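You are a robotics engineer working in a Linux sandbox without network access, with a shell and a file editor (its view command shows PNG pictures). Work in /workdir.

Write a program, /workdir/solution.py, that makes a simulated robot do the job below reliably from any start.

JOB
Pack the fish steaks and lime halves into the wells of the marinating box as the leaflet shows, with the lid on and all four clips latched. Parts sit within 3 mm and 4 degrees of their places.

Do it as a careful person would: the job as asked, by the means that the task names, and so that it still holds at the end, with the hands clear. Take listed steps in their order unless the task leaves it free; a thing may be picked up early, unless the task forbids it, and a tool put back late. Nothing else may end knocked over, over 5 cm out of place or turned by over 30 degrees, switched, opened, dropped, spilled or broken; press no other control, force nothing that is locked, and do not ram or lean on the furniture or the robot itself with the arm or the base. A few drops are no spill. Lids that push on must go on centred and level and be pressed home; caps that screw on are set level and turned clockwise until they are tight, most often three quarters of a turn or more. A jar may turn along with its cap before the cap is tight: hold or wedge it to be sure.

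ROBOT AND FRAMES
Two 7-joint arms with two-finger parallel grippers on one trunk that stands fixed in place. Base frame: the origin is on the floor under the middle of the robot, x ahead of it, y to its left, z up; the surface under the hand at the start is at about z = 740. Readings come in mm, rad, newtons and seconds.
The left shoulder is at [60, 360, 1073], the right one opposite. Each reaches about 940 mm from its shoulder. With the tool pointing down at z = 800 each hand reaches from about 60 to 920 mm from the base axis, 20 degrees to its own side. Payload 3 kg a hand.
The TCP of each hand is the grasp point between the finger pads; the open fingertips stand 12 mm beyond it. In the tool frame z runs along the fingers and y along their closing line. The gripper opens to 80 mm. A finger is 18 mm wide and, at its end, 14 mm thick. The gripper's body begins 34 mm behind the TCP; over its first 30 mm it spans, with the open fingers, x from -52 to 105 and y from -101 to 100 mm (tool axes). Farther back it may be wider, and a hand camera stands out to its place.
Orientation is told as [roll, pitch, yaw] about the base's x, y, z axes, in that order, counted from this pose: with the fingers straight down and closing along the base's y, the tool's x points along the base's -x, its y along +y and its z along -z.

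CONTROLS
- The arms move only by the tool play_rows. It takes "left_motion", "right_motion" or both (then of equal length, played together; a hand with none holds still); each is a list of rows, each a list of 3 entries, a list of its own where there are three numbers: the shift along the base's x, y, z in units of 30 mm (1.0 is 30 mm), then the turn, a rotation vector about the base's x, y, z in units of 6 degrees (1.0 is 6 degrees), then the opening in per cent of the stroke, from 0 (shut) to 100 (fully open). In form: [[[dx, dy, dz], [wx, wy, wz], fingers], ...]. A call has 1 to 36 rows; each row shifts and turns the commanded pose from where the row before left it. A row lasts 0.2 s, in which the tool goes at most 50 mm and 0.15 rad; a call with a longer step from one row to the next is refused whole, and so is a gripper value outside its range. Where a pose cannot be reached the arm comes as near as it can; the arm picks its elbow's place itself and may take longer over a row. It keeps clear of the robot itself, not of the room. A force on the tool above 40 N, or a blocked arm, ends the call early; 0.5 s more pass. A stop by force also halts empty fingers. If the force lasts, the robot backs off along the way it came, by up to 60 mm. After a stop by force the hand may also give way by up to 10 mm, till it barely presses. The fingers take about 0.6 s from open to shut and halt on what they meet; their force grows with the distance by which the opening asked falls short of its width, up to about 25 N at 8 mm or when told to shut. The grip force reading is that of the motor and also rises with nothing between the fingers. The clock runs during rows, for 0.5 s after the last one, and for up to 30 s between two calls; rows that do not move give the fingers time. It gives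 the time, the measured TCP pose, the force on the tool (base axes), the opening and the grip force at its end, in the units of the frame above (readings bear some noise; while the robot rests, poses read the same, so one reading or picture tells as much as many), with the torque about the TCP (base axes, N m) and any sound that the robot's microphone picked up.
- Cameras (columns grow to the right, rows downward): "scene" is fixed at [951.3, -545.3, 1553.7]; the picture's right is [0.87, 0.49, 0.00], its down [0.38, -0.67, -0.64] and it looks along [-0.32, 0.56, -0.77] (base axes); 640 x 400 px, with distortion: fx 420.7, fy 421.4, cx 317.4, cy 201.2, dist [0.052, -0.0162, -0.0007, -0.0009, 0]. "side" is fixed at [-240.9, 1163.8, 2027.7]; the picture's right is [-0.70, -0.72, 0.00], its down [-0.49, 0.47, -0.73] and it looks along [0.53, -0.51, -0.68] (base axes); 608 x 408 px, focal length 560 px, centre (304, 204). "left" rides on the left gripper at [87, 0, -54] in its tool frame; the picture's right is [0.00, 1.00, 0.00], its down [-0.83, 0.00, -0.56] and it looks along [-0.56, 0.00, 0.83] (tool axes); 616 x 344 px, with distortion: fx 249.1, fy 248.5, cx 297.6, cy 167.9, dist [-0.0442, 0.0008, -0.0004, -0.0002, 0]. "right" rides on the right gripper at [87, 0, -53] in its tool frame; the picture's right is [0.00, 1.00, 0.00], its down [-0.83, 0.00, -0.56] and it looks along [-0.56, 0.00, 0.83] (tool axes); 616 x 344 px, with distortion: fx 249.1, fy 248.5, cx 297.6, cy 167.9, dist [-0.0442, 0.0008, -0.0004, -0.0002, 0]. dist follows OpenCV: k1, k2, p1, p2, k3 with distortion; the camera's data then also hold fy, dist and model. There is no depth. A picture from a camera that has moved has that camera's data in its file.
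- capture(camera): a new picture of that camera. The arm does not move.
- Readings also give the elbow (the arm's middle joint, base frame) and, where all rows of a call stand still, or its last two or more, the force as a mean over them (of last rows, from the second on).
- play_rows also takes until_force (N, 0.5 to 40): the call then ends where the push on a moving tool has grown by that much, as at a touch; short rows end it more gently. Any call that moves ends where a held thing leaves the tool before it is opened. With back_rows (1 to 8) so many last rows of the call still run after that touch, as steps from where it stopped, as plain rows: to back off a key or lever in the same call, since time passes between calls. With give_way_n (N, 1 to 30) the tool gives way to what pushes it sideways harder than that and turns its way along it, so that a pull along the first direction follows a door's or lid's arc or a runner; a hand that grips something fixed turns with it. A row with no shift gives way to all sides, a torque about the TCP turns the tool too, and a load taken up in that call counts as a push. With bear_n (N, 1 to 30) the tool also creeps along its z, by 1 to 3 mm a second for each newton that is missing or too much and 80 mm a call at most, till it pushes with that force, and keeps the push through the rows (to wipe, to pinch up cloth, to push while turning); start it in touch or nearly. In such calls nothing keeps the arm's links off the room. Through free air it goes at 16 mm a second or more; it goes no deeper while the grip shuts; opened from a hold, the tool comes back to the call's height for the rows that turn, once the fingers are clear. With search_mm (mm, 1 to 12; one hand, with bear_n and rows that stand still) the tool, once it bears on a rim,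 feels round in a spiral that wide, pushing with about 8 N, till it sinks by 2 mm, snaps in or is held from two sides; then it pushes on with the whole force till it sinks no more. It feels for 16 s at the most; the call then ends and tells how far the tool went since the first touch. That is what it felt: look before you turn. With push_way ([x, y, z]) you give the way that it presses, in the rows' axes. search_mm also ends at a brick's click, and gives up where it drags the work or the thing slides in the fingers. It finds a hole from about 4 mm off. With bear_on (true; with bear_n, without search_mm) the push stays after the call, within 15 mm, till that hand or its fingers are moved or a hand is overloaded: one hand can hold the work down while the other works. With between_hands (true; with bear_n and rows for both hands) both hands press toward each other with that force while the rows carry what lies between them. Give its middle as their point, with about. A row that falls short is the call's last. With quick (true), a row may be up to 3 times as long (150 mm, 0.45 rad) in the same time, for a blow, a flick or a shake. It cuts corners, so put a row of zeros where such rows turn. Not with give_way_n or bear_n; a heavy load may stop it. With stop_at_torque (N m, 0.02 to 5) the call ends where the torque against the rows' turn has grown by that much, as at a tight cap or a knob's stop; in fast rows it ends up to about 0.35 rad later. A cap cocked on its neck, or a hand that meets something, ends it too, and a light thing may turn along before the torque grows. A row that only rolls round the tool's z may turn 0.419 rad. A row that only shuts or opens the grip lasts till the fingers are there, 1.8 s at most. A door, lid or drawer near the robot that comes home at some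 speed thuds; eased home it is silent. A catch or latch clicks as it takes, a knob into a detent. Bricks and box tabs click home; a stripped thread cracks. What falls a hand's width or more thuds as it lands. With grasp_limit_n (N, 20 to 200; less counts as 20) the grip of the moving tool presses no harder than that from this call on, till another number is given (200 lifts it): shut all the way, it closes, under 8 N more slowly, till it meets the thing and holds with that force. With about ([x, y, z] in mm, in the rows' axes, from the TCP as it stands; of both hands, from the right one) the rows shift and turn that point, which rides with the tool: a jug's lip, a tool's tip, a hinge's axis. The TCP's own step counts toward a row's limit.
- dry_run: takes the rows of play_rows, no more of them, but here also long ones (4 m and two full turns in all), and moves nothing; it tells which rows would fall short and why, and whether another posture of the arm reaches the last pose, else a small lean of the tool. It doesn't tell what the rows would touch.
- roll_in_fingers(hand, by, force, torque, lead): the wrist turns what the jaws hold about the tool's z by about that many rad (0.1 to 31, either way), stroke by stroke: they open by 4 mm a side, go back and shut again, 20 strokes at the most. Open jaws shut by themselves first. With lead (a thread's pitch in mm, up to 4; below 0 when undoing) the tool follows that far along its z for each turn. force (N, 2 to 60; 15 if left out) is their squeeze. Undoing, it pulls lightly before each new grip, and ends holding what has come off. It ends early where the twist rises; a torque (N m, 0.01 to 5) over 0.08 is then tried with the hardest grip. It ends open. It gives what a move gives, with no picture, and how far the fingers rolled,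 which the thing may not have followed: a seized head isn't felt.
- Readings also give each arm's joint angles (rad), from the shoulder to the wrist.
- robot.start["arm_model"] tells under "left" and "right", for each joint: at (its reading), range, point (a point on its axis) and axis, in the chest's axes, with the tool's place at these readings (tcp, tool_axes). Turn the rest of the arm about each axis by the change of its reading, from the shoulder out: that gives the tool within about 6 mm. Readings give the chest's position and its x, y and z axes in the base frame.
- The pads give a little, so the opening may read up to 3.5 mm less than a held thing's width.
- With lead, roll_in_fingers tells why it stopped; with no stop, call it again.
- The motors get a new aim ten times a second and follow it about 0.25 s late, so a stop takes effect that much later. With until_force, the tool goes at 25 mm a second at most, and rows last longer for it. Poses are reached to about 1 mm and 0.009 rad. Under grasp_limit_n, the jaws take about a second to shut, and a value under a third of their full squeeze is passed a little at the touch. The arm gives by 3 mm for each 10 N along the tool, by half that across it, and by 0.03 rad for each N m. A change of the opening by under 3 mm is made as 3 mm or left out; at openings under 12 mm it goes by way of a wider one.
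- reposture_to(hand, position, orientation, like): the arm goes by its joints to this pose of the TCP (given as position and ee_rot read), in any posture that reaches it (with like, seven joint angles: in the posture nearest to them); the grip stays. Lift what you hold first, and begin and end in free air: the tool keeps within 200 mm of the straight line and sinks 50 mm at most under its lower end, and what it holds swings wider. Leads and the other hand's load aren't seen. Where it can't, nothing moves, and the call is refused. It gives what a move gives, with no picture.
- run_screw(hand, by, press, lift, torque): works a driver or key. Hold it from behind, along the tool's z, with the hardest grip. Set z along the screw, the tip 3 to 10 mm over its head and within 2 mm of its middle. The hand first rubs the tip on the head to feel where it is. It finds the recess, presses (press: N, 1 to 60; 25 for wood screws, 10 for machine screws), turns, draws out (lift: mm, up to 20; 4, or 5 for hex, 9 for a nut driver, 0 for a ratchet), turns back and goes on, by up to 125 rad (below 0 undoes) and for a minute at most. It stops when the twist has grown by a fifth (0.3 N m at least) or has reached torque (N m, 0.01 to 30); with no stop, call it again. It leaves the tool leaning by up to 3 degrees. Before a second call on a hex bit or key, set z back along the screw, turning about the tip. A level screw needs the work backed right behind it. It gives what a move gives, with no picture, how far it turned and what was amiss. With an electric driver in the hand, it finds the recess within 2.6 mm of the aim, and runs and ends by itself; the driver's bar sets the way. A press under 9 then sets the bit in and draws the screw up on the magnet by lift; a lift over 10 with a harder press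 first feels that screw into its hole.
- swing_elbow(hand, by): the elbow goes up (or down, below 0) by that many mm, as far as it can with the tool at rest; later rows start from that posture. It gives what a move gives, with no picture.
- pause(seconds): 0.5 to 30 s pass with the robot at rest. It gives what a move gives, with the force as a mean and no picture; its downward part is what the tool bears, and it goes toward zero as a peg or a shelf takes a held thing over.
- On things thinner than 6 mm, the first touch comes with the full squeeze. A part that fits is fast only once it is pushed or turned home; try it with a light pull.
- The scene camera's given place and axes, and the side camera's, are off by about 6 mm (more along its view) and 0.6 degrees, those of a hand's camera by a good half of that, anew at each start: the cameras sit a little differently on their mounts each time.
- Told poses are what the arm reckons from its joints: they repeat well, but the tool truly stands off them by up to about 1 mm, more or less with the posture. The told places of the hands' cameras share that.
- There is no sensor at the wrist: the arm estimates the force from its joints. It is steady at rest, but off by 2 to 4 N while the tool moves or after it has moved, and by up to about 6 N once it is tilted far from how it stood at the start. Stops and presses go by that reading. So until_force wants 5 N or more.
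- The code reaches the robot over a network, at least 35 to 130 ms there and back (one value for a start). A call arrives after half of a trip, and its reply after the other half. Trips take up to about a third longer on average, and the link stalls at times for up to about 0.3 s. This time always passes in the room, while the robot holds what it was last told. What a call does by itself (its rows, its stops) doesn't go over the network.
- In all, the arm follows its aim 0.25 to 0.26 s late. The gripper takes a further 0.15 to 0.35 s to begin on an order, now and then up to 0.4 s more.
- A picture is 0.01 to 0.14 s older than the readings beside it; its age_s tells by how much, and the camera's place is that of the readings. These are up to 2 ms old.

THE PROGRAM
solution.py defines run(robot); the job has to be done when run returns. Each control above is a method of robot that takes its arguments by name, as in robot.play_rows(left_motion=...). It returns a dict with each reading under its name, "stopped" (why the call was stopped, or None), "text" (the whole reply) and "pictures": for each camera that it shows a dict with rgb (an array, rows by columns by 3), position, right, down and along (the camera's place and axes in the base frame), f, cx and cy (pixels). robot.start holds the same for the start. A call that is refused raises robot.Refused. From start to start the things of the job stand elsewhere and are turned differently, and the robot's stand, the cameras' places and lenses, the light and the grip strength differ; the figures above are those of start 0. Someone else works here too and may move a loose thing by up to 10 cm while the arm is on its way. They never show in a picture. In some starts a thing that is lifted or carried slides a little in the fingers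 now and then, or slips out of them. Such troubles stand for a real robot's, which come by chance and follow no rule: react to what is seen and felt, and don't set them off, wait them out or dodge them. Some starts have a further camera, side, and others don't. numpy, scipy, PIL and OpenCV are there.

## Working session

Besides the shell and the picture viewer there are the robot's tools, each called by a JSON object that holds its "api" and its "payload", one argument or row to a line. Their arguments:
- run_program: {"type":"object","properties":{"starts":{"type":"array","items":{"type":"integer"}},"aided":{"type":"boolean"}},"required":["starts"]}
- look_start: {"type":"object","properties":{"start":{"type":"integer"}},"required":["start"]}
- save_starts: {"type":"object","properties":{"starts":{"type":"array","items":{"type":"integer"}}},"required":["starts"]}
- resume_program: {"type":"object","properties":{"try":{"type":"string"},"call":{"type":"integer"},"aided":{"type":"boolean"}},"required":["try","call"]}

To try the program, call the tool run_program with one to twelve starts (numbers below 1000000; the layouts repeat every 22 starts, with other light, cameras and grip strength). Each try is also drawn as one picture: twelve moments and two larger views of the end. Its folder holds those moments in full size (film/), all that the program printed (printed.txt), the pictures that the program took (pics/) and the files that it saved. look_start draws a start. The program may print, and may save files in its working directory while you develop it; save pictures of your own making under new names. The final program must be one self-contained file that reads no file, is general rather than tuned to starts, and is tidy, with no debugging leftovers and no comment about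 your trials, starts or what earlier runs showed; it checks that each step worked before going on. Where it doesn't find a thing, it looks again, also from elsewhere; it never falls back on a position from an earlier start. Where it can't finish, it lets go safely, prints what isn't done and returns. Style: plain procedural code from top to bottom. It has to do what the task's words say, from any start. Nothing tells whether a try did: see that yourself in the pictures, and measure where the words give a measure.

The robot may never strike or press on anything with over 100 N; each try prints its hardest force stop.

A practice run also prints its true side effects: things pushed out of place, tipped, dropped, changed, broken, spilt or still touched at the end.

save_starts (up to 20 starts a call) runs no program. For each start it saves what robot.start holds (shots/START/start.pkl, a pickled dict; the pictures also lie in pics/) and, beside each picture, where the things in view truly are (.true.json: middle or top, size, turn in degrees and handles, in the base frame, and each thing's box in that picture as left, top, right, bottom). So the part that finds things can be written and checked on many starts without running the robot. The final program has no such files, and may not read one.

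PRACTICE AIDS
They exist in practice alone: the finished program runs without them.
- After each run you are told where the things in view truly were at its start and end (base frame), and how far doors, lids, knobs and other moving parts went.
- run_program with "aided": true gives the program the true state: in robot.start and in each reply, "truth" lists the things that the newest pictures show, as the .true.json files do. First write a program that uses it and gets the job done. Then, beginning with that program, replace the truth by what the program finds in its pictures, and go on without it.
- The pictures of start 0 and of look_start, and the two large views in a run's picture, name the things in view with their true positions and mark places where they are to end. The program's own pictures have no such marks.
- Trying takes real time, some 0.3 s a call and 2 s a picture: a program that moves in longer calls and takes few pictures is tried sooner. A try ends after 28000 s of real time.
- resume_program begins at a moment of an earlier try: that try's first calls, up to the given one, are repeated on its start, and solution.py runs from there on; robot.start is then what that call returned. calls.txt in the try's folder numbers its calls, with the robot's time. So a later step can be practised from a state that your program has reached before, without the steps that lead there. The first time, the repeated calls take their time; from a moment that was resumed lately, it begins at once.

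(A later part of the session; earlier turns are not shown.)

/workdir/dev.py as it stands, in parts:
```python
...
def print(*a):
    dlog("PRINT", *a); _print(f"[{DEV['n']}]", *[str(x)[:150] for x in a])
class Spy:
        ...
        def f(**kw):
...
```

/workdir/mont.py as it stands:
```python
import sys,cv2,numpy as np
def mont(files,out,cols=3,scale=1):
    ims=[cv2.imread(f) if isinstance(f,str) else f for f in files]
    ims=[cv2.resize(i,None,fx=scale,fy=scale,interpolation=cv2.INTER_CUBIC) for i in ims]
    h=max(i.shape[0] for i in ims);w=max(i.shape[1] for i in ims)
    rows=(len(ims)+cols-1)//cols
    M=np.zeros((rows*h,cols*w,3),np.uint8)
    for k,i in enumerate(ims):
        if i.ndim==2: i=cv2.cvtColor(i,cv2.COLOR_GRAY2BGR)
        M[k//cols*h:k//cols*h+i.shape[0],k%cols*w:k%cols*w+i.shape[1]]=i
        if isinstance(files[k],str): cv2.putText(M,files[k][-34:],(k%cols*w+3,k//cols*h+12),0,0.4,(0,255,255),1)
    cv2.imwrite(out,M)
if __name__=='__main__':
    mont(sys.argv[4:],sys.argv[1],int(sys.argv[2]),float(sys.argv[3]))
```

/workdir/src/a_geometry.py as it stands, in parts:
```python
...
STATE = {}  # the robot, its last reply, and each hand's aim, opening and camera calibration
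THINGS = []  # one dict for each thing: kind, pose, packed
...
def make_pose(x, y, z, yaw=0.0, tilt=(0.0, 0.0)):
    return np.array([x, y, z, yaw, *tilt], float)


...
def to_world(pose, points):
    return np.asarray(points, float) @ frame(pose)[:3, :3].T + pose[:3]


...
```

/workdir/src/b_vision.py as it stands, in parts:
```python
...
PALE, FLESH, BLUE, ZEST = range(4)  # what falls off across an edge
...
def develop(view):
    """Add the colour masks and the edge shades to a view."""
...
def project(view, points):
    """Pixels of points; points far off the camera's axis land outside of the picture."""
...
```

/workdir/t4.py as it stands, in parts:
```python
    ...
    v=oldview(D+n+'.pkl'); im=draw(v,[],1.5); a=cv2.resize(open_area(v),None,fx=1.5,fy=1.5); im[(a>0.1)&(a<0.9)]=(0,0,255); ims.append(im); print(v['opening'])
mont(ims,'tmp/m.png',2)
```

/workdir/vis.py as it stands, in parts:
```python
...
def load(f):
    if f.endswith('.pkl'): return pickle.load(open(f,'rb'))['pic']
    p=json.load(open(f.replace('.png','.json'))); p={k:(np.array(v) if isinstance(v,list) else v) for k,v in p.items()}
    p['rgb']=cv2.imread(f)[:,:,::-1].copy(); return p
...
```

```bash
cd /workdir && grep -v "^\[[0-9]*\]    " runs/010_start0/log.txt | cut -c1-200 | head -120; tail -1 runs/010_start0/log.txt
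```

```text
[14] spot leaflet 0.89@[960, 144, 2] 0.51@[531, 588, -14] 0.47@[1125, 588, 0]
[14] spot box 0.83@[738, 189, 62]
[14] spot deck 0.83@[609, 525, 76]
[14] spot lid 0.78@[930, 546, 0] 0.37@[843, 150, 0] 0.33@[819, 309, 148]
[14] spot lime 0.75@[513, 60, 0] 0.74@[516, 126, 0]
[14] spot steak 0.94@[660, -96, 100] 0.94@[738, -81, 110] 0.92@[867, -198, 160] 0.92@[678, -201, 110] 0.89@[684, -282, 0] 0.89@[834, -36, 170] 0.88@[600, -219, 90] 0.81@[549, -108, 150] 0.38@[819, -11
[23] spot steak 0.88@[678, -203, 110] 0.84@[740, -89, 110] 0.84@[688, -283, 0] 0.83@[604, -221, 90] 0.78@[552, -113, 160] 0.75@[660, -101, 110]
[23] fit <genexpr> steak [ 680.8 -201.9  741.3  110.     0.     0. ] 1.00 3.33 ERR [-0.2  1.1 -0.7] 1.0 tilt 0.0
[23] fit <genexpr> steak [741.1 -81.5 741.  110.3   0.    0. ] 0.96 1.78 ERR [-0.9  1.5 -1. ] 1.3 tilt 0.0
[23] fit <genexpr> steak [ 689.6 -283.8  740.8    6.7    0.     0. ] 0.95 3.22 ERR [-0.4  1.2 -0.2] 0.7 tilt 3.0
[23] fit <genexpr> steak [ 604.2 -220.2  741.3   96.7    0.     0. ] 1.00 4.00 ERR [ 0.2  0.8 -0.7] 0.7 tilt 0.0
[23] fit <genexpr> steak [ 551.5 -108.2  740.8  150.     0.     0. ] 0.96 3.41 ERR [ 0.5 -0.2 -1.2] -0.0 tilt 0.0
[23] fit <genexpr> steak [662.7 -95.9 740.9  98.1   0.    0. ] 0.83 2.42 ERR [-0.3  1.1 -1.1] 0.1 tilt 0.0
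[23] mount {'left': [0.0, 0.0, 0.0, 0.0, 0.0, 0.0], 'right': [0.77, 5.56, -0.56, -0.19, 0.09, 0.01]}
[36] spot box 0.90@[741, 189, 62]
[36] fit <genexpr> box [741.6 188.4 739.9  62.3   0.    0. ] 0.85 4.99 ERR [ 0.6 -0.6 -0.1] 0.3 tilt 0.0
[36] mount {'left': [-1.46, 1.97, -2.4, -0.18, 0.08, -0.03], 'right': [0.77, 5.56, -0.56, -0.19, 0.09, 0.01]}
[38] spot steak 0.96@[553, -110, 150] 0.45@[661, -96, 90]
[38] fit pick steak [ 551.4 -108.3  741.2  150.1    0.     0. ] 0.97 1.00 ERR [ 0.4 -0.3 -0.8] 0.1 tilt 0.0
[40] spot steak 0.91@[553, -110, 150]
[40] fit pick steak [ 550.3 -107.9  741.1  148.4    0.     0. ] 0.77 1.00 ERR [-0.7  0.1 -0.9] -1.6 tilt 0.0
[48] fit check_grip steak [737.  275.5 825.1 421.3   3.4   7.2] 0.77 0.83 ERR [ 1.1  2.  -1. ] -2.7 tilt 8.0
[48] fit check_box box [741.8 187.7 740.2  62.5   0.    0. ] 0.59 0.42 ERR [ 0.8 -1.3  0.2] 0.5 tilt 0.0
[56] fit check_box box [742.  188.5 739.7  62.4   0.    0. ] 0.80 0.49 ERR [ 1.  -0.5 -0.3] 0.4 tilt 0.0
[56] spot steak 0.66@[737, 273, 80]
[56] fit inspect steak [735.2 270.3 745.8  67.2   0.    0. ] 0.81 1.00 ERR [-0.8 -0.7 -0.2] 2.2 tilt 0.0
[56] RESULT lower steak 1 est [-3.7  0.9  0.1  4.8  0.   0. ] true [-2.9 -0.1  0. ] 3.0 tilt 0.0
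[56] PRINT lower steak 1: 3.8 mm and 4.8 degrees off its place
[58] spot steak 1.00@[680, -203, 110] 0.99@[662, -95, 100] 0.97@[740, -81, 110] 0.81@[604, -219, 100] 0.59@[756, -159, 130]
[58] fit pick steak [662.7 -96.5 741.1  95.9   0.    0. ] 0.72 1.00 ERR [-0.3  0.5 -0.9] -2.1 tilt 0.0
[60] spot steak 0.58@[642, -94, 120]
[60] PRINT lower steak 2: the steak is no longer where it was
[64] spot box 0.71@[741, 188, 62]
[64] fit check_box box [741.8 188.5 739.7  62.2   0.    0. ] 0.90 0.87 ERR [ 0.8 -0.5 -0.3] 0.2 tilt 0.0
[78] spot deck 0.83@[609, 522, 76] 0.31@[642, 669, 78]
[78] spot lid 0.72@[930, 543, 0] 0.36@[678, 63, 58] 0.34@[825, 303, 156]
[78] spot lime 0.80@[516, 57, 0] 0.72@[519, 123, 0] 0.38@[882, 225, 0] 0.30@[855, 174, 0]
[78] spot steak 0.95@[741, -84, 110] 0.94@[834, -39, 170] 0.94@[690, -282, 10] 0.93@[681, -204, 110] 0.90@[867, -201, 160] 0.90@[630, -93, 90] 0.80@[603, -222, 100] 0.56@[732, 261, 20] 0.31@[765, 69, 
[80] spot steak 1.00@[680, -203, 110] 0.99@[632, -93, 90] 0.99@[742, -83, 110] 0.97@[604, -221, 90] 0.65@[732, -159, 110]
[80] fit pick steak [631.9 -93.7 741.1  89.2   0.    0. ] 0.70 1.00 ERR [-1.1  0.3 -0.9] -2.8 tilt 0.0
[82] spot steak 0.99@[631, -93, 90]
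[82] fit pick steak [631.7 -93.6 741.1  87.4   0.    0. ] 0.72 1.00 ERR [-1.3  0.4 -0.9] -4.6 tilt 0.0
[88] fit check_grip steak [816.4 235.9 824.1 249.9  -3.3  -7.1] 0.75 0.88 ERR [ 2.3  1.4 -1. ] 2.9 tilt 8.0
[88] fit check_box box [741.6 188.9 740.1  62.3   0.    0. ] 0.62 0.43 ERR [ 0.6 -0.1  0.1] 0.3 tilt 0.0
[96] fit check_box box [741.6 188.6 740.2  62.3   0.    0. ] 0.85 0.52 ERR [ 0.6 -0.4  0.2] 0.3 tilt 0.0
[96] spot steak 0.67@[813, 231, 90]
[96] fit inspect steak [815.5 239.1 746.2  79.3   0.    0. ] 0.47 1.00 ERR [4.5 7.1 0.2] 20.3 tilt 0.0
[96] RESULT lower steak 2 est [ 6.  1.  0. 17.  0.  0.] true [-2.2  1.4  0. ] -3.0 tilt 0.0
[96] PRINT lower steak 2: 6.1 mm and 17.0 degrees off its place
[99] spot steak 0.99@[680, -203, 110] 0.95@[604, -221, 100] 0.82@[688, -283, 10]
[99] fit pick steak [ 604.3 -219.3  741.    95.9    0.     0. ] 0.97 1.00 ERR [ 0.3  1.7 -1. ] -0.1 tilt 0.0
[101] spot steak 0.85@[604, -223, 90]
[101] fit pick steak [ 604.2 -220.   741.    96.     0.     0. ] 0.81 1.00 ERR [ 0.2  1.  -1. ] 0.0 tilt 0.0
[113] spot steak 0.97@[580, -182, 100] 0.88@[680, -206, 100] 0.52@[690, -282, 20]
[113] fit pick steak [ 578.4 -181.5  741.1   95.     0.     0. ] 0.73 1.00 ERR [-0.6 -0.5 -0.9] -2.0 tilt 0.0
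[115] spot steak 0.97@[578, -181, 100]
[115] fit pick steak [ 578.9 -183.   741.1  101.2    0.     0. ] 0.64 1.00 ERR [-0.1 -2.  -0.9] 4.2 tilt 0.0
[124] fit check_grip steak [672.1 145.  824.7  58.1   3.7   7.3] 0.73 0.81 ERR [ 0.2 -0.6 -0.4] 1.1 tilt 8.0
[124] fit check_box box [742.3 188.1 739.8  61.9   0.    0. ] 0.60 0.43 ERR [ 1.3 -0.9 -0.2] -0.1 tilt 0.0
[132] fit check_box box [742.  188.2 739.6  62.3   0.    0. ] 0.86 0.48 ERR [ 1.  -0.8 -0.4] 0.3 tilt 0.0
[132] spot steak 0.71@[673, 147, 70]
[132] fit inspect steak [669.6 144.8 745.5  63.    0.    0. ] 0.73 1.00 ERR [-0.4  0.8 -0.5] 2.0 tilt 0.0
[132] RESULT lower steak 3 est [ 0.9  0.9 -0.   0.7  0.   0. ] true [-0.1 -1.4  0. ] -1.0 tilt 0.0
[132] PRINT lower steak 3: 1.3 mm and 0.7 degrees off its place
[135] spot steak 0.99@[742, -83, 110] 0.96@[836, -37, 170] 0.77@[868, -197, 160] 0.66@[682, -199, 110] 0.41@[804, -149, 110]
[135] fit pick steak [742.1 -83.  741.1 109.6   0.    0. ] 0.92 1.00 ERR [ 0.1 -0.  -0.9] 0.6 tilt 0.0
[137] spot steak 0.91@[746, -83, 130]
[137] fit pick steak [741.8 -82.4 741.1 108.8   0.    0. ] 0.78 1.00 ERR [-0.2  0.6 -0.9] -0.2 tilt 0.0
[149] spot steak 0.98@[680, -80, 140] 0.81@[678, -202, 110] 0.80@[726, -170, 120] 0.32@[810, -36, 20]
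[149] fit pick steak [681.2 -80.3 741.2 139.    0.    0. ] 0.89 1.00 ERR [ 0.2 -1.3 -0.8] -0.0 tilt 0.0
[151] spot steak 0.85@[679, -84, 120]
[151] fit pick steak [682.5 -80.7 740.9 136.5   0.    0. ] 0.56 1.00 ERR [ 1.5 -1.7 -1.1] -2.5 tilt 0.0
[158] fit check_grip steak [746.4 106.4 824.5  63.   -4.2  -6.7] 0.76 0.84 ERR [ 0.3  0.1 -0.6] -2.0 tilt 8.0
[158] fit check_box box [742.4 188.7 739.5  62.    0.    0. ] 0.59 0.43 ERR [ 1.4 -0.3 -0.5] -0.0 tilt 0.0
[165] fit check_box box [742.  188.5 739.9  62.1   0.    0. ] 0.87 0.49 ERR [ 1.  -0.5 -0.1] 0.1 tilt 0.0
[165] spot steak 0.70@[747, 105, 60]
[165] fit inspect steak [744.5 103.8 746.1  64.9   0.    0. ] 0.77 1.00 ERR [-1.5 -0.2  0.1] 0.9 tilt 0.0
[165] RESULT lower steak 4 est [-0.7  1.2  0.1  2.7  0.   0. ] true [ 0.3 -1.3  0. ] 2.0 tilt 0.0
[165] PRINT lower steak 4: 1.4 mm and 2.7 degrees off its place
[167] spot box 0.66@[742, 188, 62]
[167] fit check_box box [741.6 188.9 739.8  62.2   0.    0. ] 0.89 0.84 ERR [ 0.6 -0.1 -0.2] 0.2 tilt 0.0
[169] spot deck 0.77@[607, 522, 76]
[169] fit pick deck [608.3 524.1 739.7  75.7   0.    0. ] 0.81 0.77 ERR [ 0.3 -0.9 -0.3] -0.3 tilt 0.0
[171] spot deck 0.58@[608, 522, 76]
[171] fit pick deck [608.5 524.1 740.   75.7   0.    0. ] 0.67 0.56 ERR [ 0.5 -0.9 -0. ] -0.3 tilt 0.0
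[177] fit check_grip deck [741.8 189.4 822.2  62.1   0.1  -0.6] 0.74 0.45 ERR [-0.3  0.3  0.2] 0.1 tilt 0.0
[187] spot deck 0.71@[743, 188, 62]
[187] fit inspect deck [742.6 187.8 770.5  62.1   0.1  -0.1] 0.96 0.87 ERR [ 0.6 -0.3 -1.5] 0.1 tilt 0.0
[187] RESULT deck est [-0.5 -1.4 -1.3 -0.2 -0.1 -0.1] true [-0.4 -1.4  0. ] 0.0 tilt 0.0
[187] PRINT deck: 2.0 mm and 0.2 degrees off its place
[189] spot lime 0.97@[523, 129, 0] 0.97@[521, 63, 0]
[189] fit pick lime [520.8 128.1 744.   27.2   0.    0. ] 0.55 1.00 ERR [-0.2  0.1 -0. ] -0.0 tilt 0.0
[191] spot lime 0.97@[522, 130, 0]
[191] fit pick lime [520.5 127.6 744.   20.4   0.    0. ] 0.62 1.00 ERR [-0.5 -0.4  0. ] -0.0 tilt 0.0
[198] fit check_grip lime [ 695.   214.   822.9 -180.8    0.1   -0.7] 0.50 0.83 ERR [-0.2  1.  -1.1] -0.0 tilt 0.0
[198] fit check_box box [741.3 188.6 739.6  62.1   0.    0. ] 0.76 0.41 ERR [ 0.3 -0.4 -0.4] 0.1 tilt 0.0
[198] fit <genexpr> deck [742.4 187.2 771.5  61.8   0.1  -0.1] 0.72 0.66 ERR [ 0.4 -0.8 -0.5] -0.2 tilt 0.0
[205] fit check_box box [741.6 188.5 739.6  62.2   0.    0. ] 0.77 0.51 ERR [ 0.6 -0.5 -0.4] 0.2 tilt 0.0
[205] fit <genexpr> deck [742.7 187.3 771.4  62.    0.1  -0.1] 0.87 0.60 ERR [ 0.7 -0.7 -0.6] 0.0 tilt 0.0
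[205] spot lime 0.94@[694, 211, 0]
[205] fit inspect lime [695.  212.5 775.4  13.6   0.    0. ] 0.58 1.00 ERR [ 1.   0.5 -0.6] -0.0 tilt 0.0
[205] RESULT lime 1 est [-1.   0.1 -0.  28.   0.1 -0.1] true [-1.3 -1.4  0. ] -47.0 tilt 0.0
[205] PRINT lime 1: 1.1 mm and 0.1 degrees off its place
[207] spot lime 0.98@[521, 59, 0]
[207] fit pick lime [519.7  59.8 744.   27.2   0.    0. ] 0.52 1.00 ERR [ 0.7 -0.2 -0. ] -0.0 tilt 0.0
[209] spot lime 0.94@[519, 57, 0]
[209] fit pick lime [519.   59.3 744.1  23.8   0.    0. ] 0.57 1.00 ERR [ 0.  -0.7  0.1] -0.0 tilt 0.0
[215] fit check_grip lime [794.2 161.3 823.   -1.    0.5   0. ] 0.44 0.84 ERR [ 1.2 -0.8 -1. ] -0.0 tilt 0.0
[215] fit check_box box [741.3 189.6 739.9  62.2   0.    0. ] 0.71 0.40 ERR [ 0.3  0.6 -0.1] 0.2 tilt 0.0
[215] fit <genexpr> deck [742.3 187.9 771.7  62.1   0.1  -0.1] 0.85 0.64 ERR [ 0.3 -0.1 -0.3] 0.1 tilt 0.0
[223] fit check_box box [741.9 188.8 739.9  62.    0.    0. ] 0.87 0.54 ERR [ 0.9 -0.2 -0.1] 0.0 tilt 0.0
[223] fit <genexpr> deck [742.1 188.  771.6  62.1   0.1  -0.1] 0.88 0.64 ERR [ 0.1  0.  -0.4] 0.1 tilt 0.0
[223] spot lime 0.96@[792, 162, 0]
[223] fit inspect lime [790.3 161.6 775.6  20.4   0.    0. ] 0.63 1.00 ERR [ 0.3 -1.4 -0.4] -0.0 tilt 0.0
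[223] RESULT lime 2 est [ 0.1  0.8  0.  27.9  0.1 -0.1] true [0.5 0.9 0. ] 14.0 tilt 0.0
[223] PRINT lime 2: 0.8 mm and 0.1 degrees off its place
[226] spot steak 0.95@[840, -37, 170] 0.31@[758, -117, 170]
[226] fit pick steak [838.7 -36.5 741.  168.7   0.    0. ] 0.94 1.00 ERR [-0.3  1.5 -1. ] 0.7 tilt 0.0
[228] spot steak 0.94@[840, -36, 170]
[228] fit pick steak [839.  -37.  741.2 168.5   0.    0. ] 1.00 1.00 ERR [ 0.   1.  -0.8] 0.5 tilt 0.0
[441] cpu 41.526188651000005
```

View /workdir/runs/010_start0/film.png

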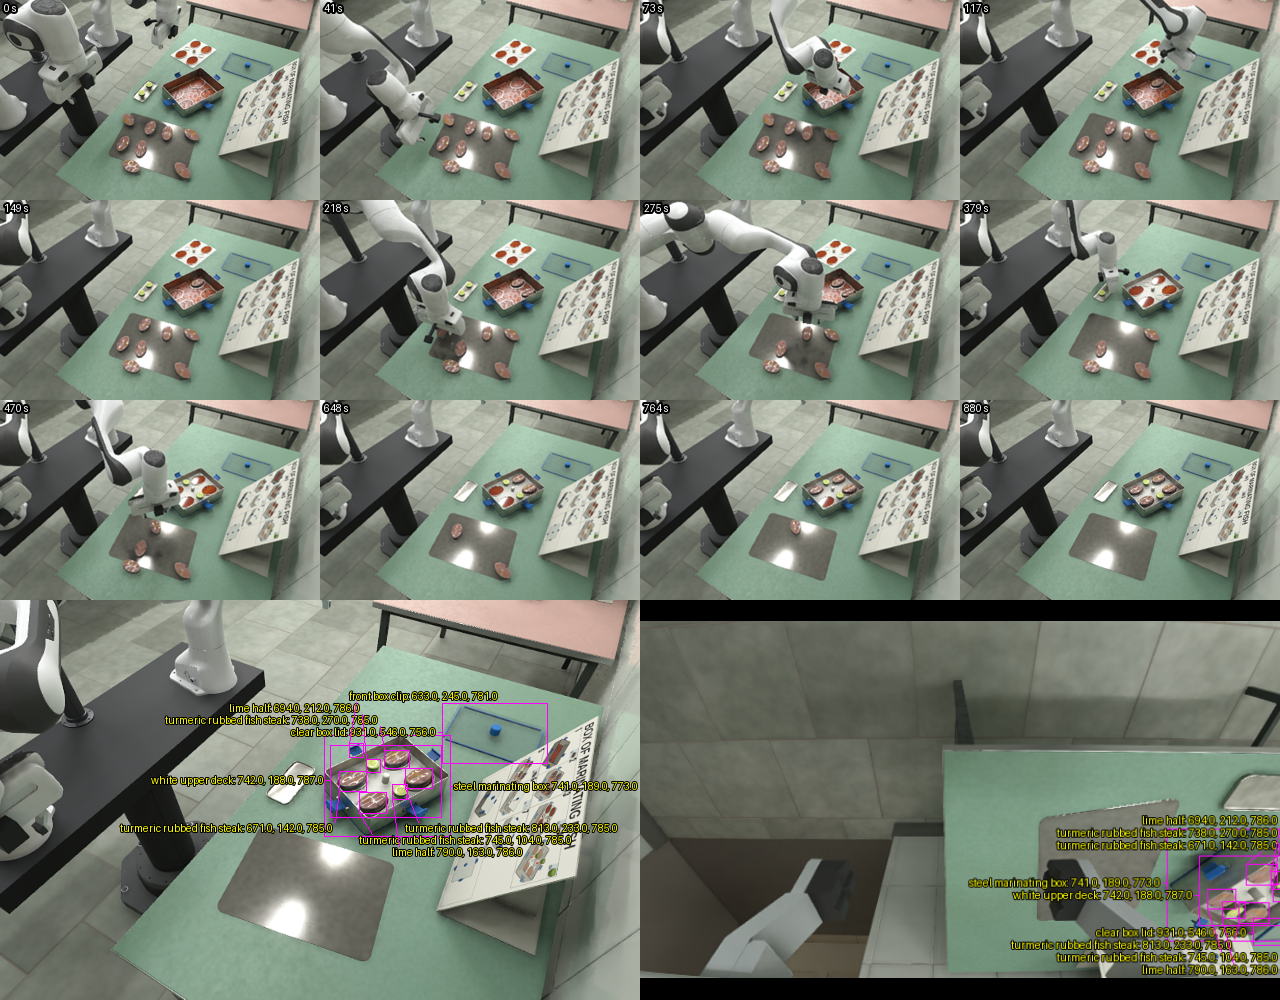

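```bash
cd /workdir && cat >> off.py <<'EOF'
NAMES = {"steak": "steak", "lime": "lime half", "deck": "deck", "lid": "box lid", "box": "marinating box", "leaflet": "leaflet", "dish": "dish"}
HALF = {"steak": 9, "lime": 10, "deck": 15, "lid": 16, "box": 33, "leaflet": 133, "dish": 4}
def loadrun(d):
    d=glob.glob(f'/workdir/runs/{int(d):03d}_*')[0]
    L=pickle.load(open(d+'/log.pkl','rb')); STATE.update(L['state'])
    for e in L['log']: e['dir']=d
    return {e['view']['n']:e for e in L['log']}
def use(e):
    v=dict(e['view']); v['rgb']=cv2.imread(f"{e['dir']}/pics/{v['n']:03d}_{v['hand']}.png")[:,:,::-1].copy()
    THINGS[:]=pickle.loads(pickle.dumps(e['things'])); STATE['held']=pickle.loads(pickle.dumps(e['held'])); return v
def truepose(e,kind,near):
    L=[t for t in e['truth'] if NAMES[kind] in t['name'] and 'centre' in t]
    if not L: return None
    t=min(L,key=lambda t:np.linalg.norm(np.array(t['centre'])-near[:3]))
    held=e['held'] and e['held']['kind']==kind
    p=make_pose(*t['centre'],t['yaw'],e['view']['hand_pose'][4:] if held else (0,0))
    p[:3]=to_world(p,[0,0,-HALF[kind]]); return p
def ortho(v,pose,z,w,h,s=5,grid=10,img=None):
    X,Y=np.meshgrid(np.arange(-w*s,w*s+1)/s,-np.arange(-h*s,h*s+1)/s)
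    P=to_world(pose,np.stack([X,Y,0*X+z],-1)); uv=project(v,P).astype(np.float32)
    if img is None: img=np.clip(v['rgb']*STATE['gain'][v['hand']]*170,0,255).astype(np.uint8)[:,:,::-1].copy()
    im=cv2.remap(img,uv,None,cv2.INTER_CUBIC)
    if im.ndim==2: im=cv2.cvtColor(im,cv2.COLOR_GRAY2BGR)
    if grid:
      for gx in range(-(w//grid)*grid,w+1,grid):
        for gy in range(-(h//grid)*grid,h+1,grid):
            cv2.circle(im,(int((gx+w)*s),int((h-gy)*s)),1 if gx==0 and gy==0 else 0,(0,255,255),-1)
    return im
def subject(e):
    v=e['view']
    if 'inspect' in e['stack'] and 'measure_box' not in e['stack']: return np.array([*v['position'][:2],790])
    return v['hand_pose'][:3]
EOF
cat > t6.py <<'EOF'
from off import *
R=loadrun(sys.argv[1]); ims=[];ims2=[]
for n in map(int,sys.argv[2:]):
    e=R[n]; v=develop(use(e)); p=truepose(e,'steak',subject(e))
    ims.append(ortho(v,p,15.5,50,38,3)); ims2.append(ortho(v,p,15.5,50,38,3,img=np.clip(v['shades'][...,FLESH]*450,0,255).astype(np.uint8)))
    cv2.putText(ims[-1],str(n),(3,14),0,0.5,(0,255,255),1)
mont(ims[:6]+ims2[:6]+ims[6:]+ims2[6:],'tmp/m.png',6)
EOF
python3 t6.py 10 40 48 56 58 80 82 88 96 115 151 165 256
```

```text
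[ WARN:0@0.871] global loadsave.cpp:275 findDecoder imread_('/workdir/runs/010_start0/pics/040_left.png'): can't open/read file: check file path/integrity
Traceback (most recent call last):
  File "/workdir/t6.py", line 4, in <module>
    e=R[n]; v=develop(use(e)); p=truepose(e,'steak',subject(e))
                      ~~~^^^
  File "/workdir/off.py", line 33, in use
    v=dict(e['view']); v['rgb']=cv2.imread(f"{e['dir']}/pics/{v['n']:03d}_{v['hand']}.png")[:,:,::-1].copy()
                                ~~~~~~~~~~~~~~~~~~~~~~~~~~~~~~~~~~~~~~~~~~~~~~~~~~~~~~~~~~~^^^^^^^^^^
TypeError: 'NoneType' object is not subscriptable
```

View /workdir/tmp/m.png

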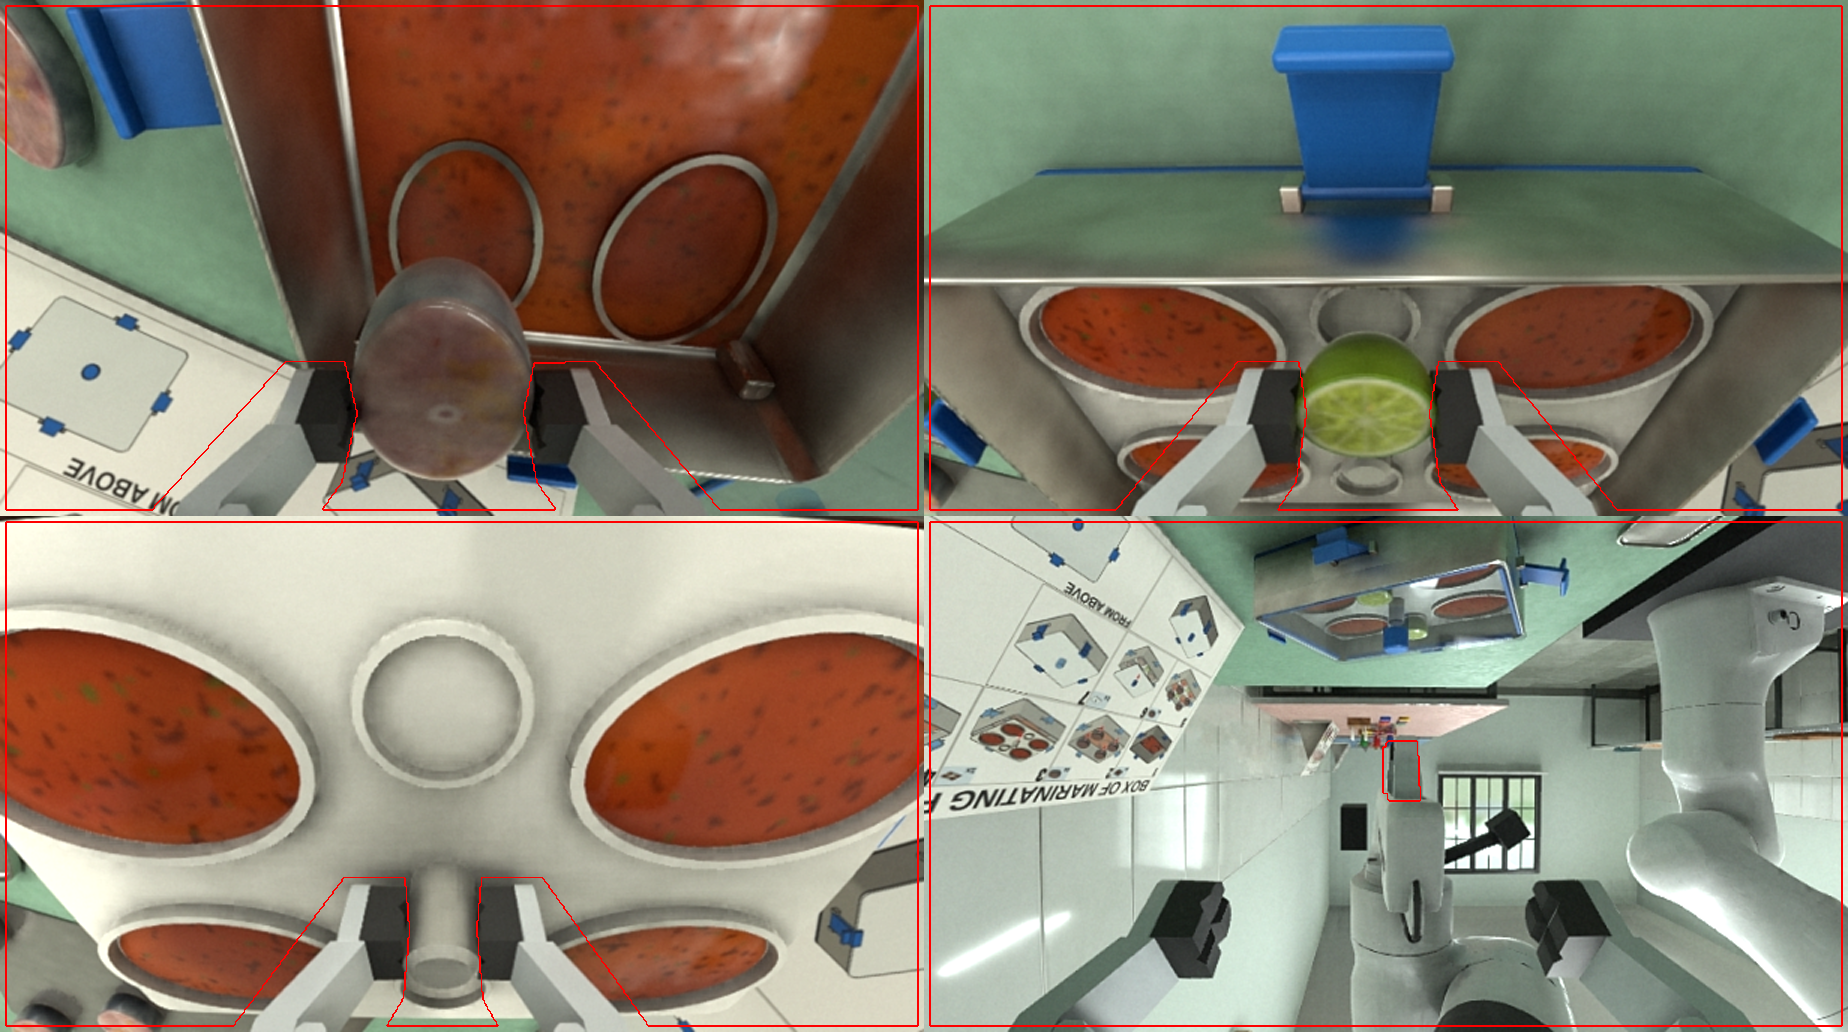

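```bash
cd /workdir && ls runs/010_start0/pics/*.png | wc -l; ls runs/010_start0/pics/ | grep png | head -30 | tr '\n' ' '; head -12 runs/010_start0/calls.txt; python3 -c "
import pickle;L=pickle.load(open('runs/010_start0/log.pkl','rb'))['log'];print(len(L),[e['view']['n'] for e in L][:26])"
```

```text
119
000_left.png 000_right.png 000_scene.png 000_side.png 004_right.png 006_right.png 010_left.png 013_left.png 015_left.png 018_left.png 023_right.png 025_right.png 028_right.png 030_right.png 034_left.png 037_left.png 039_left.png 042_left.png 044_left.png 047_left.png 049_left.png 052_left.png 062_left.png 072_left.png 074_left.png 077_left.png 082_left.png 086_right.png 088_right.png 092_left.png 1 3.4 s play_rows
2 5.8 s play_rows
3 5.8 s capture
4 9.1 s play_rows
5 9.1 s capture
6 12.7 s play_rows
7 15.1 s play_rows
8 15.2 s capture
9 18.4 s play_rows
10 18.5 s capture
11 21.9 s play_rows
12 21.9 s capture
115 [3, 5, 8, 10, 12, 14, 17, 19, 21, 23, 26, 28, 30, 32, 34, 36, 38, 40, 48, 56, 58, 60, 64, 67, 69, 72]
```

```bash
cd /workdir && python3 - <<'EOF'
s=open('off.py').read()
s=s.replace("    for e in L['log']: e['dir']=d\n","    F=sorted([f for f in glob.glob(d+'/pics/*.png')],key=lambda f:int(f.split('/')[-1].split('_')[0]))[-len(L['log']):]\n    for e,f in zip(L['log'],F): e['file']=f\n")
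s=s.replace('''cv2.imread(f"{e['dir']}/pics/{v['n']:03d}_{v['hand']}.png")''',"cv2.imread(e['file'])")
open('off.py','w').write(s)
EOF
python3 t6.py 10 40 48 56 58 80 82 88 96 115 151 165 256
```

```text
(no output)
```

View /workdir/tmp/m.png

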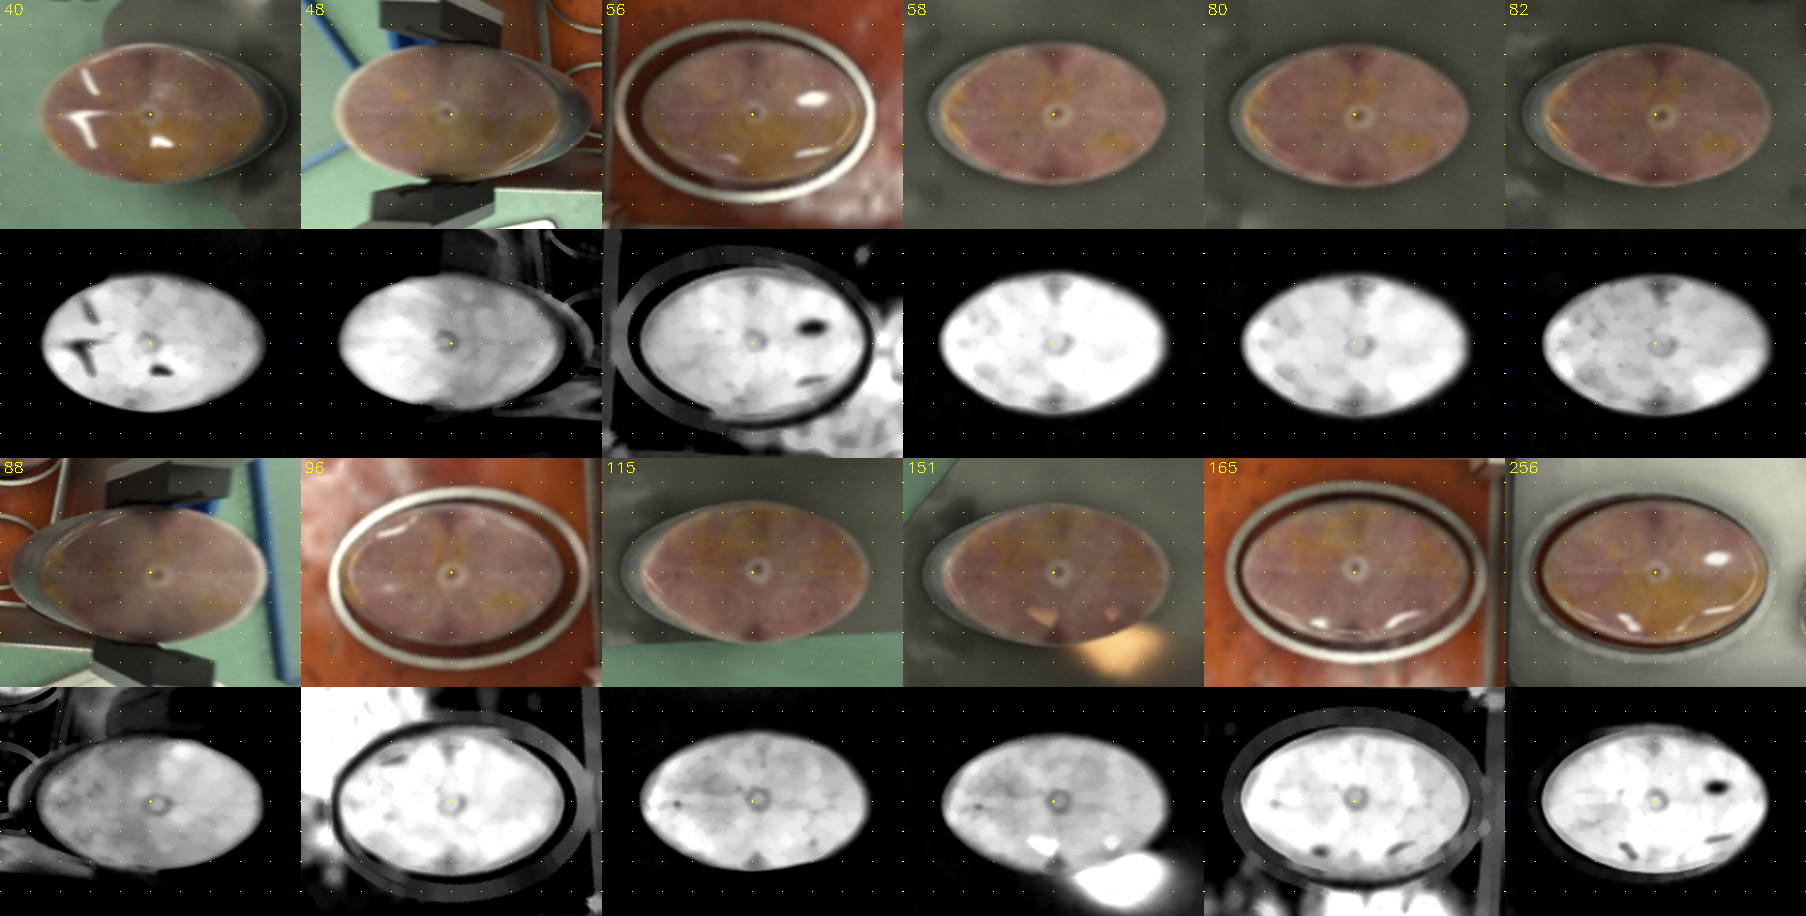

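```bash
cd /workdir && grep -E "^\[(29[6-8]|34[89]|350)\]" runs/010_start0/log.txt | cut -c1-220; grep -E "^\[(4[1-9]|5[0-5]|17[2-9]|18[0-6])\]" runs/010_start0/log.txt | cut -c1-220; grep "spot steak" runs/010_start0/log.txt | awk 'NF>9' | tail -8 | cut -c1-250
```

```text
[296]    move travel l 18 [398.9, 540.1, 1020.3] [-0.2 -0.3  0.2] F [-1.4, 0.6, 0.6] op 79.6 0.0 t 575.3  
[297]    move travel r 15 [649.0, -234.8, 860.5] [ 0.1 -0.1 29.6] F [0.3, -0.9, -0.1] op 79.6 0.1 t 579.3  
[298] spot steak 0.98@[680, -202, 110]
[298] PRINT upper steak 3: the steak is no longer where it was
[348]    move travel l 22 [401.2, 539.8, 1020.8] [ 0.   0.1 -0.5] F [0.0, 0.6, 1.5] op 79.9 0.0 t 684.0  
[349]    move travel r 16 [704.8, -201.9, 860.1] [ -0.3  -0.1 -50.1] F [-0.4, -1.4, 0.4] op 79.9 0.0 t 688.1  
[350] spot steak
[350] PRINT upper steak 4: the steak is no longer where it was
[41]    move travel l 3 [550.4, -109.0, 784.3] [  0.    0.  148.4] F [0.2, 0.9, 1.7] op 59.8 0.1 t 86.5  
[42]    move trim l 2 [550.0, -107.8, 784.3] [  0.    0.  148.4] F [-0.2, 1.4, 1.3] op 59.8 0.0 t 87.5  
[43]    move pick l 8 [549.8, -107.6, 760.4] [  0.    0.  148.4] F [-0.6, 0.9, 0.5] op 59.8 0.1 t 89.7  
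[44]    fingers squeeze l 5 [549.8, -107.6, 760.4] [  0.    0.  148.4] F [0.0, 0.8, 0.7] op 46.6 4.8 t 91.7  
[45]    move rise l 7 [549.7, -107.9, 844.0] [  0.    0.  148.4] F [0.2, 0.8, -0.4] op 46.6 4.2 t 93.6  inhand [-1.7  0.3 -9. ] yaw 2 tilt 0.0
[46]    move travel l 36 [733.4, 262.9, 843.9] [ 7.7  1.1 54.4] F [-0.6, 0.6, 0.9] op 46.6 4.1 t 101.5  inhand [ -1.9   0.1 -10. ] yaw 2 tilt 8.0
[47]    move travel l 5 [738.6, 273.8, 844.1] [ 7.9  0.  62. ] F [-0.5, 0.3, 0.4] op 46.6 3.7 t 103.1  inhand [-1.5 -0.2 -9.2] yaw 2 tilt 8.0
[48] fit check_grip steak [737.  275.5 825.1 421.3   3.4   7.2] 0.77 0.83 ERR [ 1.1  2.  -1. ] -2.7 tilt 8.0
[48] fit check_box box [741.8 187.7 740.2  62.5   0.    0. ] 0.59 0.42 ERR [ 0.8 -1.3  0.2] 0.5 tilt 0.0
[49]    move travel l 3 [738.1, 271.8, 838.0] [ 7.9  0.  63. ] F [-0.6, 1.2, 0.8] op 46.6 4.3 t 104.4  inhand [-1.7  0.3 -9.1] yaw 2 tilt 8.0
[50]    move trim l 2 [738.5, 270.9, 837.6] [ 7.9  0.  63.5] F [-1.1, 1.8, 1.4] op 46.6 3.8 t 105.4  inhand [-1.5 -0.4 -9.6] yaw 2 tilt 8.0
[51]    move set_in_food l 14 [738.8, 270.5, 776.8] [ 7.9  0.  63.5] F [-1.6, 0.6, 0.6] op 46.6 3.9 t 108.8  inhand [-1.3  0.  -9.9] yaw 2 tilt 8.0
[52]    set_in_food pack l 6 [738.5, 270.5, 769.1] [ 7.9  0.  63.5] F [0.0, 1.5, 1.1] op 46.6 4.3 t 110.6  inhand [-1.1 -0.1 -9.2] yaw 2 tilt 8.0
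[53]    fingers release l 5 [738.5, 270.5, 769.1] [ 7.9  0.  63.5] F [-0.1, 1.2, 1.4] op 53.7 0.1 t 112.6  inhand [ -0.7   0.5 -14.3] yaw 2 tilt 0.0
[54]    move rise l 5 [738.5, 271.0, 844.2] [ 7.9  0.  63.5] F [0.7, 0.4, 1.6] op 53.7 0.0 t 114.2  
[55]    move travel l 10 [762.6, 322.5, 850.0] [ 0.2 24.8 63.5] F [1.2, 0.7, 1.0] op 79.6 0.0 t 117.2  
[172]    move travel l 3 [608.4, 524.1, 786.1] [  -0.2    0.2 -119.2] F [-0.2, 0.6, 0.2] op 33.7 0.0 t 340.2  
[173]    move pick l 8 [608.4, 523.7, 762.5] [  -0.2    0.2 -119.2] F [-0.9, 0.6, 1.8] op 33.7 0.0 t 342.4  
[174]    fingers squeeze l 5 [608.4, 523.7, 762.6] [  -0.1    0.2 -119.1] F [-0.9, 0.2, 1.8] op 17.3 25.3 t 344.4  
[175]    move rise l 7 [608.4, 524.0, 844.6] [  -0.2    0.2 -119.2] F [0.1, 1.2, -1.0] op 17.3 24.7 t 346.4  inhand [-1.1  0.1 -7.6] yaw 15 tilt 0.0
[176]    move travel l 19 [741.0, 188.4, 845.0] [  -0.2    0.6 -132.6] F [0.0, 1.4, -0.6] op 17.3 25.8 t 350.8  inhand [-1.   0.4 -8. ] yaw 15 tilt 0.0
[177] fit check_grip deck [741.8 189.4 822.2  62.1   0.1  -0.6] 0.74 0.45 ERR [-0.3  0.3  0.2] 0.1 tilt 0.0
[178]    move travel l 3 [740.1, 188.3, 838.4] [  -0.3    0.1 -132.6] F [0.7, 1.3, 0.0] op 17.3 25.0 t 352.1  inhand [-1.1  0.2 -7.4] yaw 15 tilt 0.0
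[179]    move trim l 2 [741.4, 188.0, 837.9] [   0.2    0.  -132.6] F [0.5, 1.7, -0.1] op 17.3 25.2 t 353.1  inhand [-0.4  0.4 -7.9] yaw 15 tilt 0.0
[180]    move set_in_plate l 2 [741.4, 188.0, 837.9] [   0.2   -0.1 -132.6] F [0.4, 1.7, 0.1] op 17.3 24.6 t 354.0  inhand [-0.4  0.4 -7.9] yaw 15 tilt 0.0
[181]    set_in_plate pack l 17 [741.8, 187.4, 794.7] [   0.1    0.  -132.5] F [-0.4, 0.2, 3.9] op 17.3 24.6 t 358.0  inhand [-0.6 -0.3 -7.7] yaw 15 tilt 0.0
[182]    set_in_plate pack l 5 [741.6, 187.5, 794.7] [   0.2    0.  -132.5] F [0.2, -0.8, 5.5] op 17.3 25.6 t 359.6  inhand [-0.6 -0.1 -7.7] yaw 15 tilt 0.0
[183]    set_in_plate pack l 2 [741.6, 187.6, 794.7] [   0.1    0.  -132.5] F [-1.9, 0.4, 5.8] op 17.3 25.0 t 360.6  inhand [-0.6  0.  -7.7] yaw 15 tilt 0.0
[184]    fingers release l 5 [741.6, 187.5, 792.9] [   0.2    0.  -132.5] F [-0.1, 0.8, 2.3] op 31.6 0.0 t 362.6  inhand [-0.6 -0.1 -5.9] yaw 15 tilt 0.0
[185]    move rise l 4 [741.1, 187.7, 844.7] [   0.2    0.  -132.5] F [0.3, 1.0, 1.3] op 31.6 0.1 t 364.0  
[186]    move travel l 10 [704.3, 147.4, 916.9] [   0.4   25.1 -132.2] F [-0.7, 1.2, 1.2] op 79.9 0.2 t 367.6  
[135] spot steak 0.99@[742, -83, 110] 0.96@[836, -37, 170] 0.77@[868, -197, 160] 0.66@[682, -199, 110] 0.41@[804, -149, 110]
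[149] spot steak 0.98@[680, -80, 140] 0.81@[678, -202, 110] 0.80@[726, -170, 120] 0.32@[810, -36, 20]
[240] spot steak 0.97@[680, -82, 140] 0.82@[726, -168, 120] 0.79@[678, -202, 110]
[279] spot steak 0.98@[580, -182, 130] 0.86@[680, -200, 110] 0.65@[650, -236, 0]
[315] spot steak 0.94@[681, -204, 110] 0.91@[867, -201, 160] 0.39@[744, 300, 20] 0.31@[840, 231, 80]
[367] spot steak 0.93@[867, -201, 160] 0.55@[663, 126, 110] 0.37@[741, 300, 30] 0.36@[678, 168, 50] 0.30@[837, 231, 80]
[419] spot steak 0.74@[759, 87, 60] 0.55@[666, 123, 110] 0.38@[747, 300, 0] 0.36@[675, 168, 50] 0.30@[837, 231, 80]
[437] spot steak 0.54@[756, 282, 90] 0.46@[843, 240, 120] 0.44@[756, 69, 20] 0.43@[672, 108, 150] 0.32@[918, 699, 50]
```

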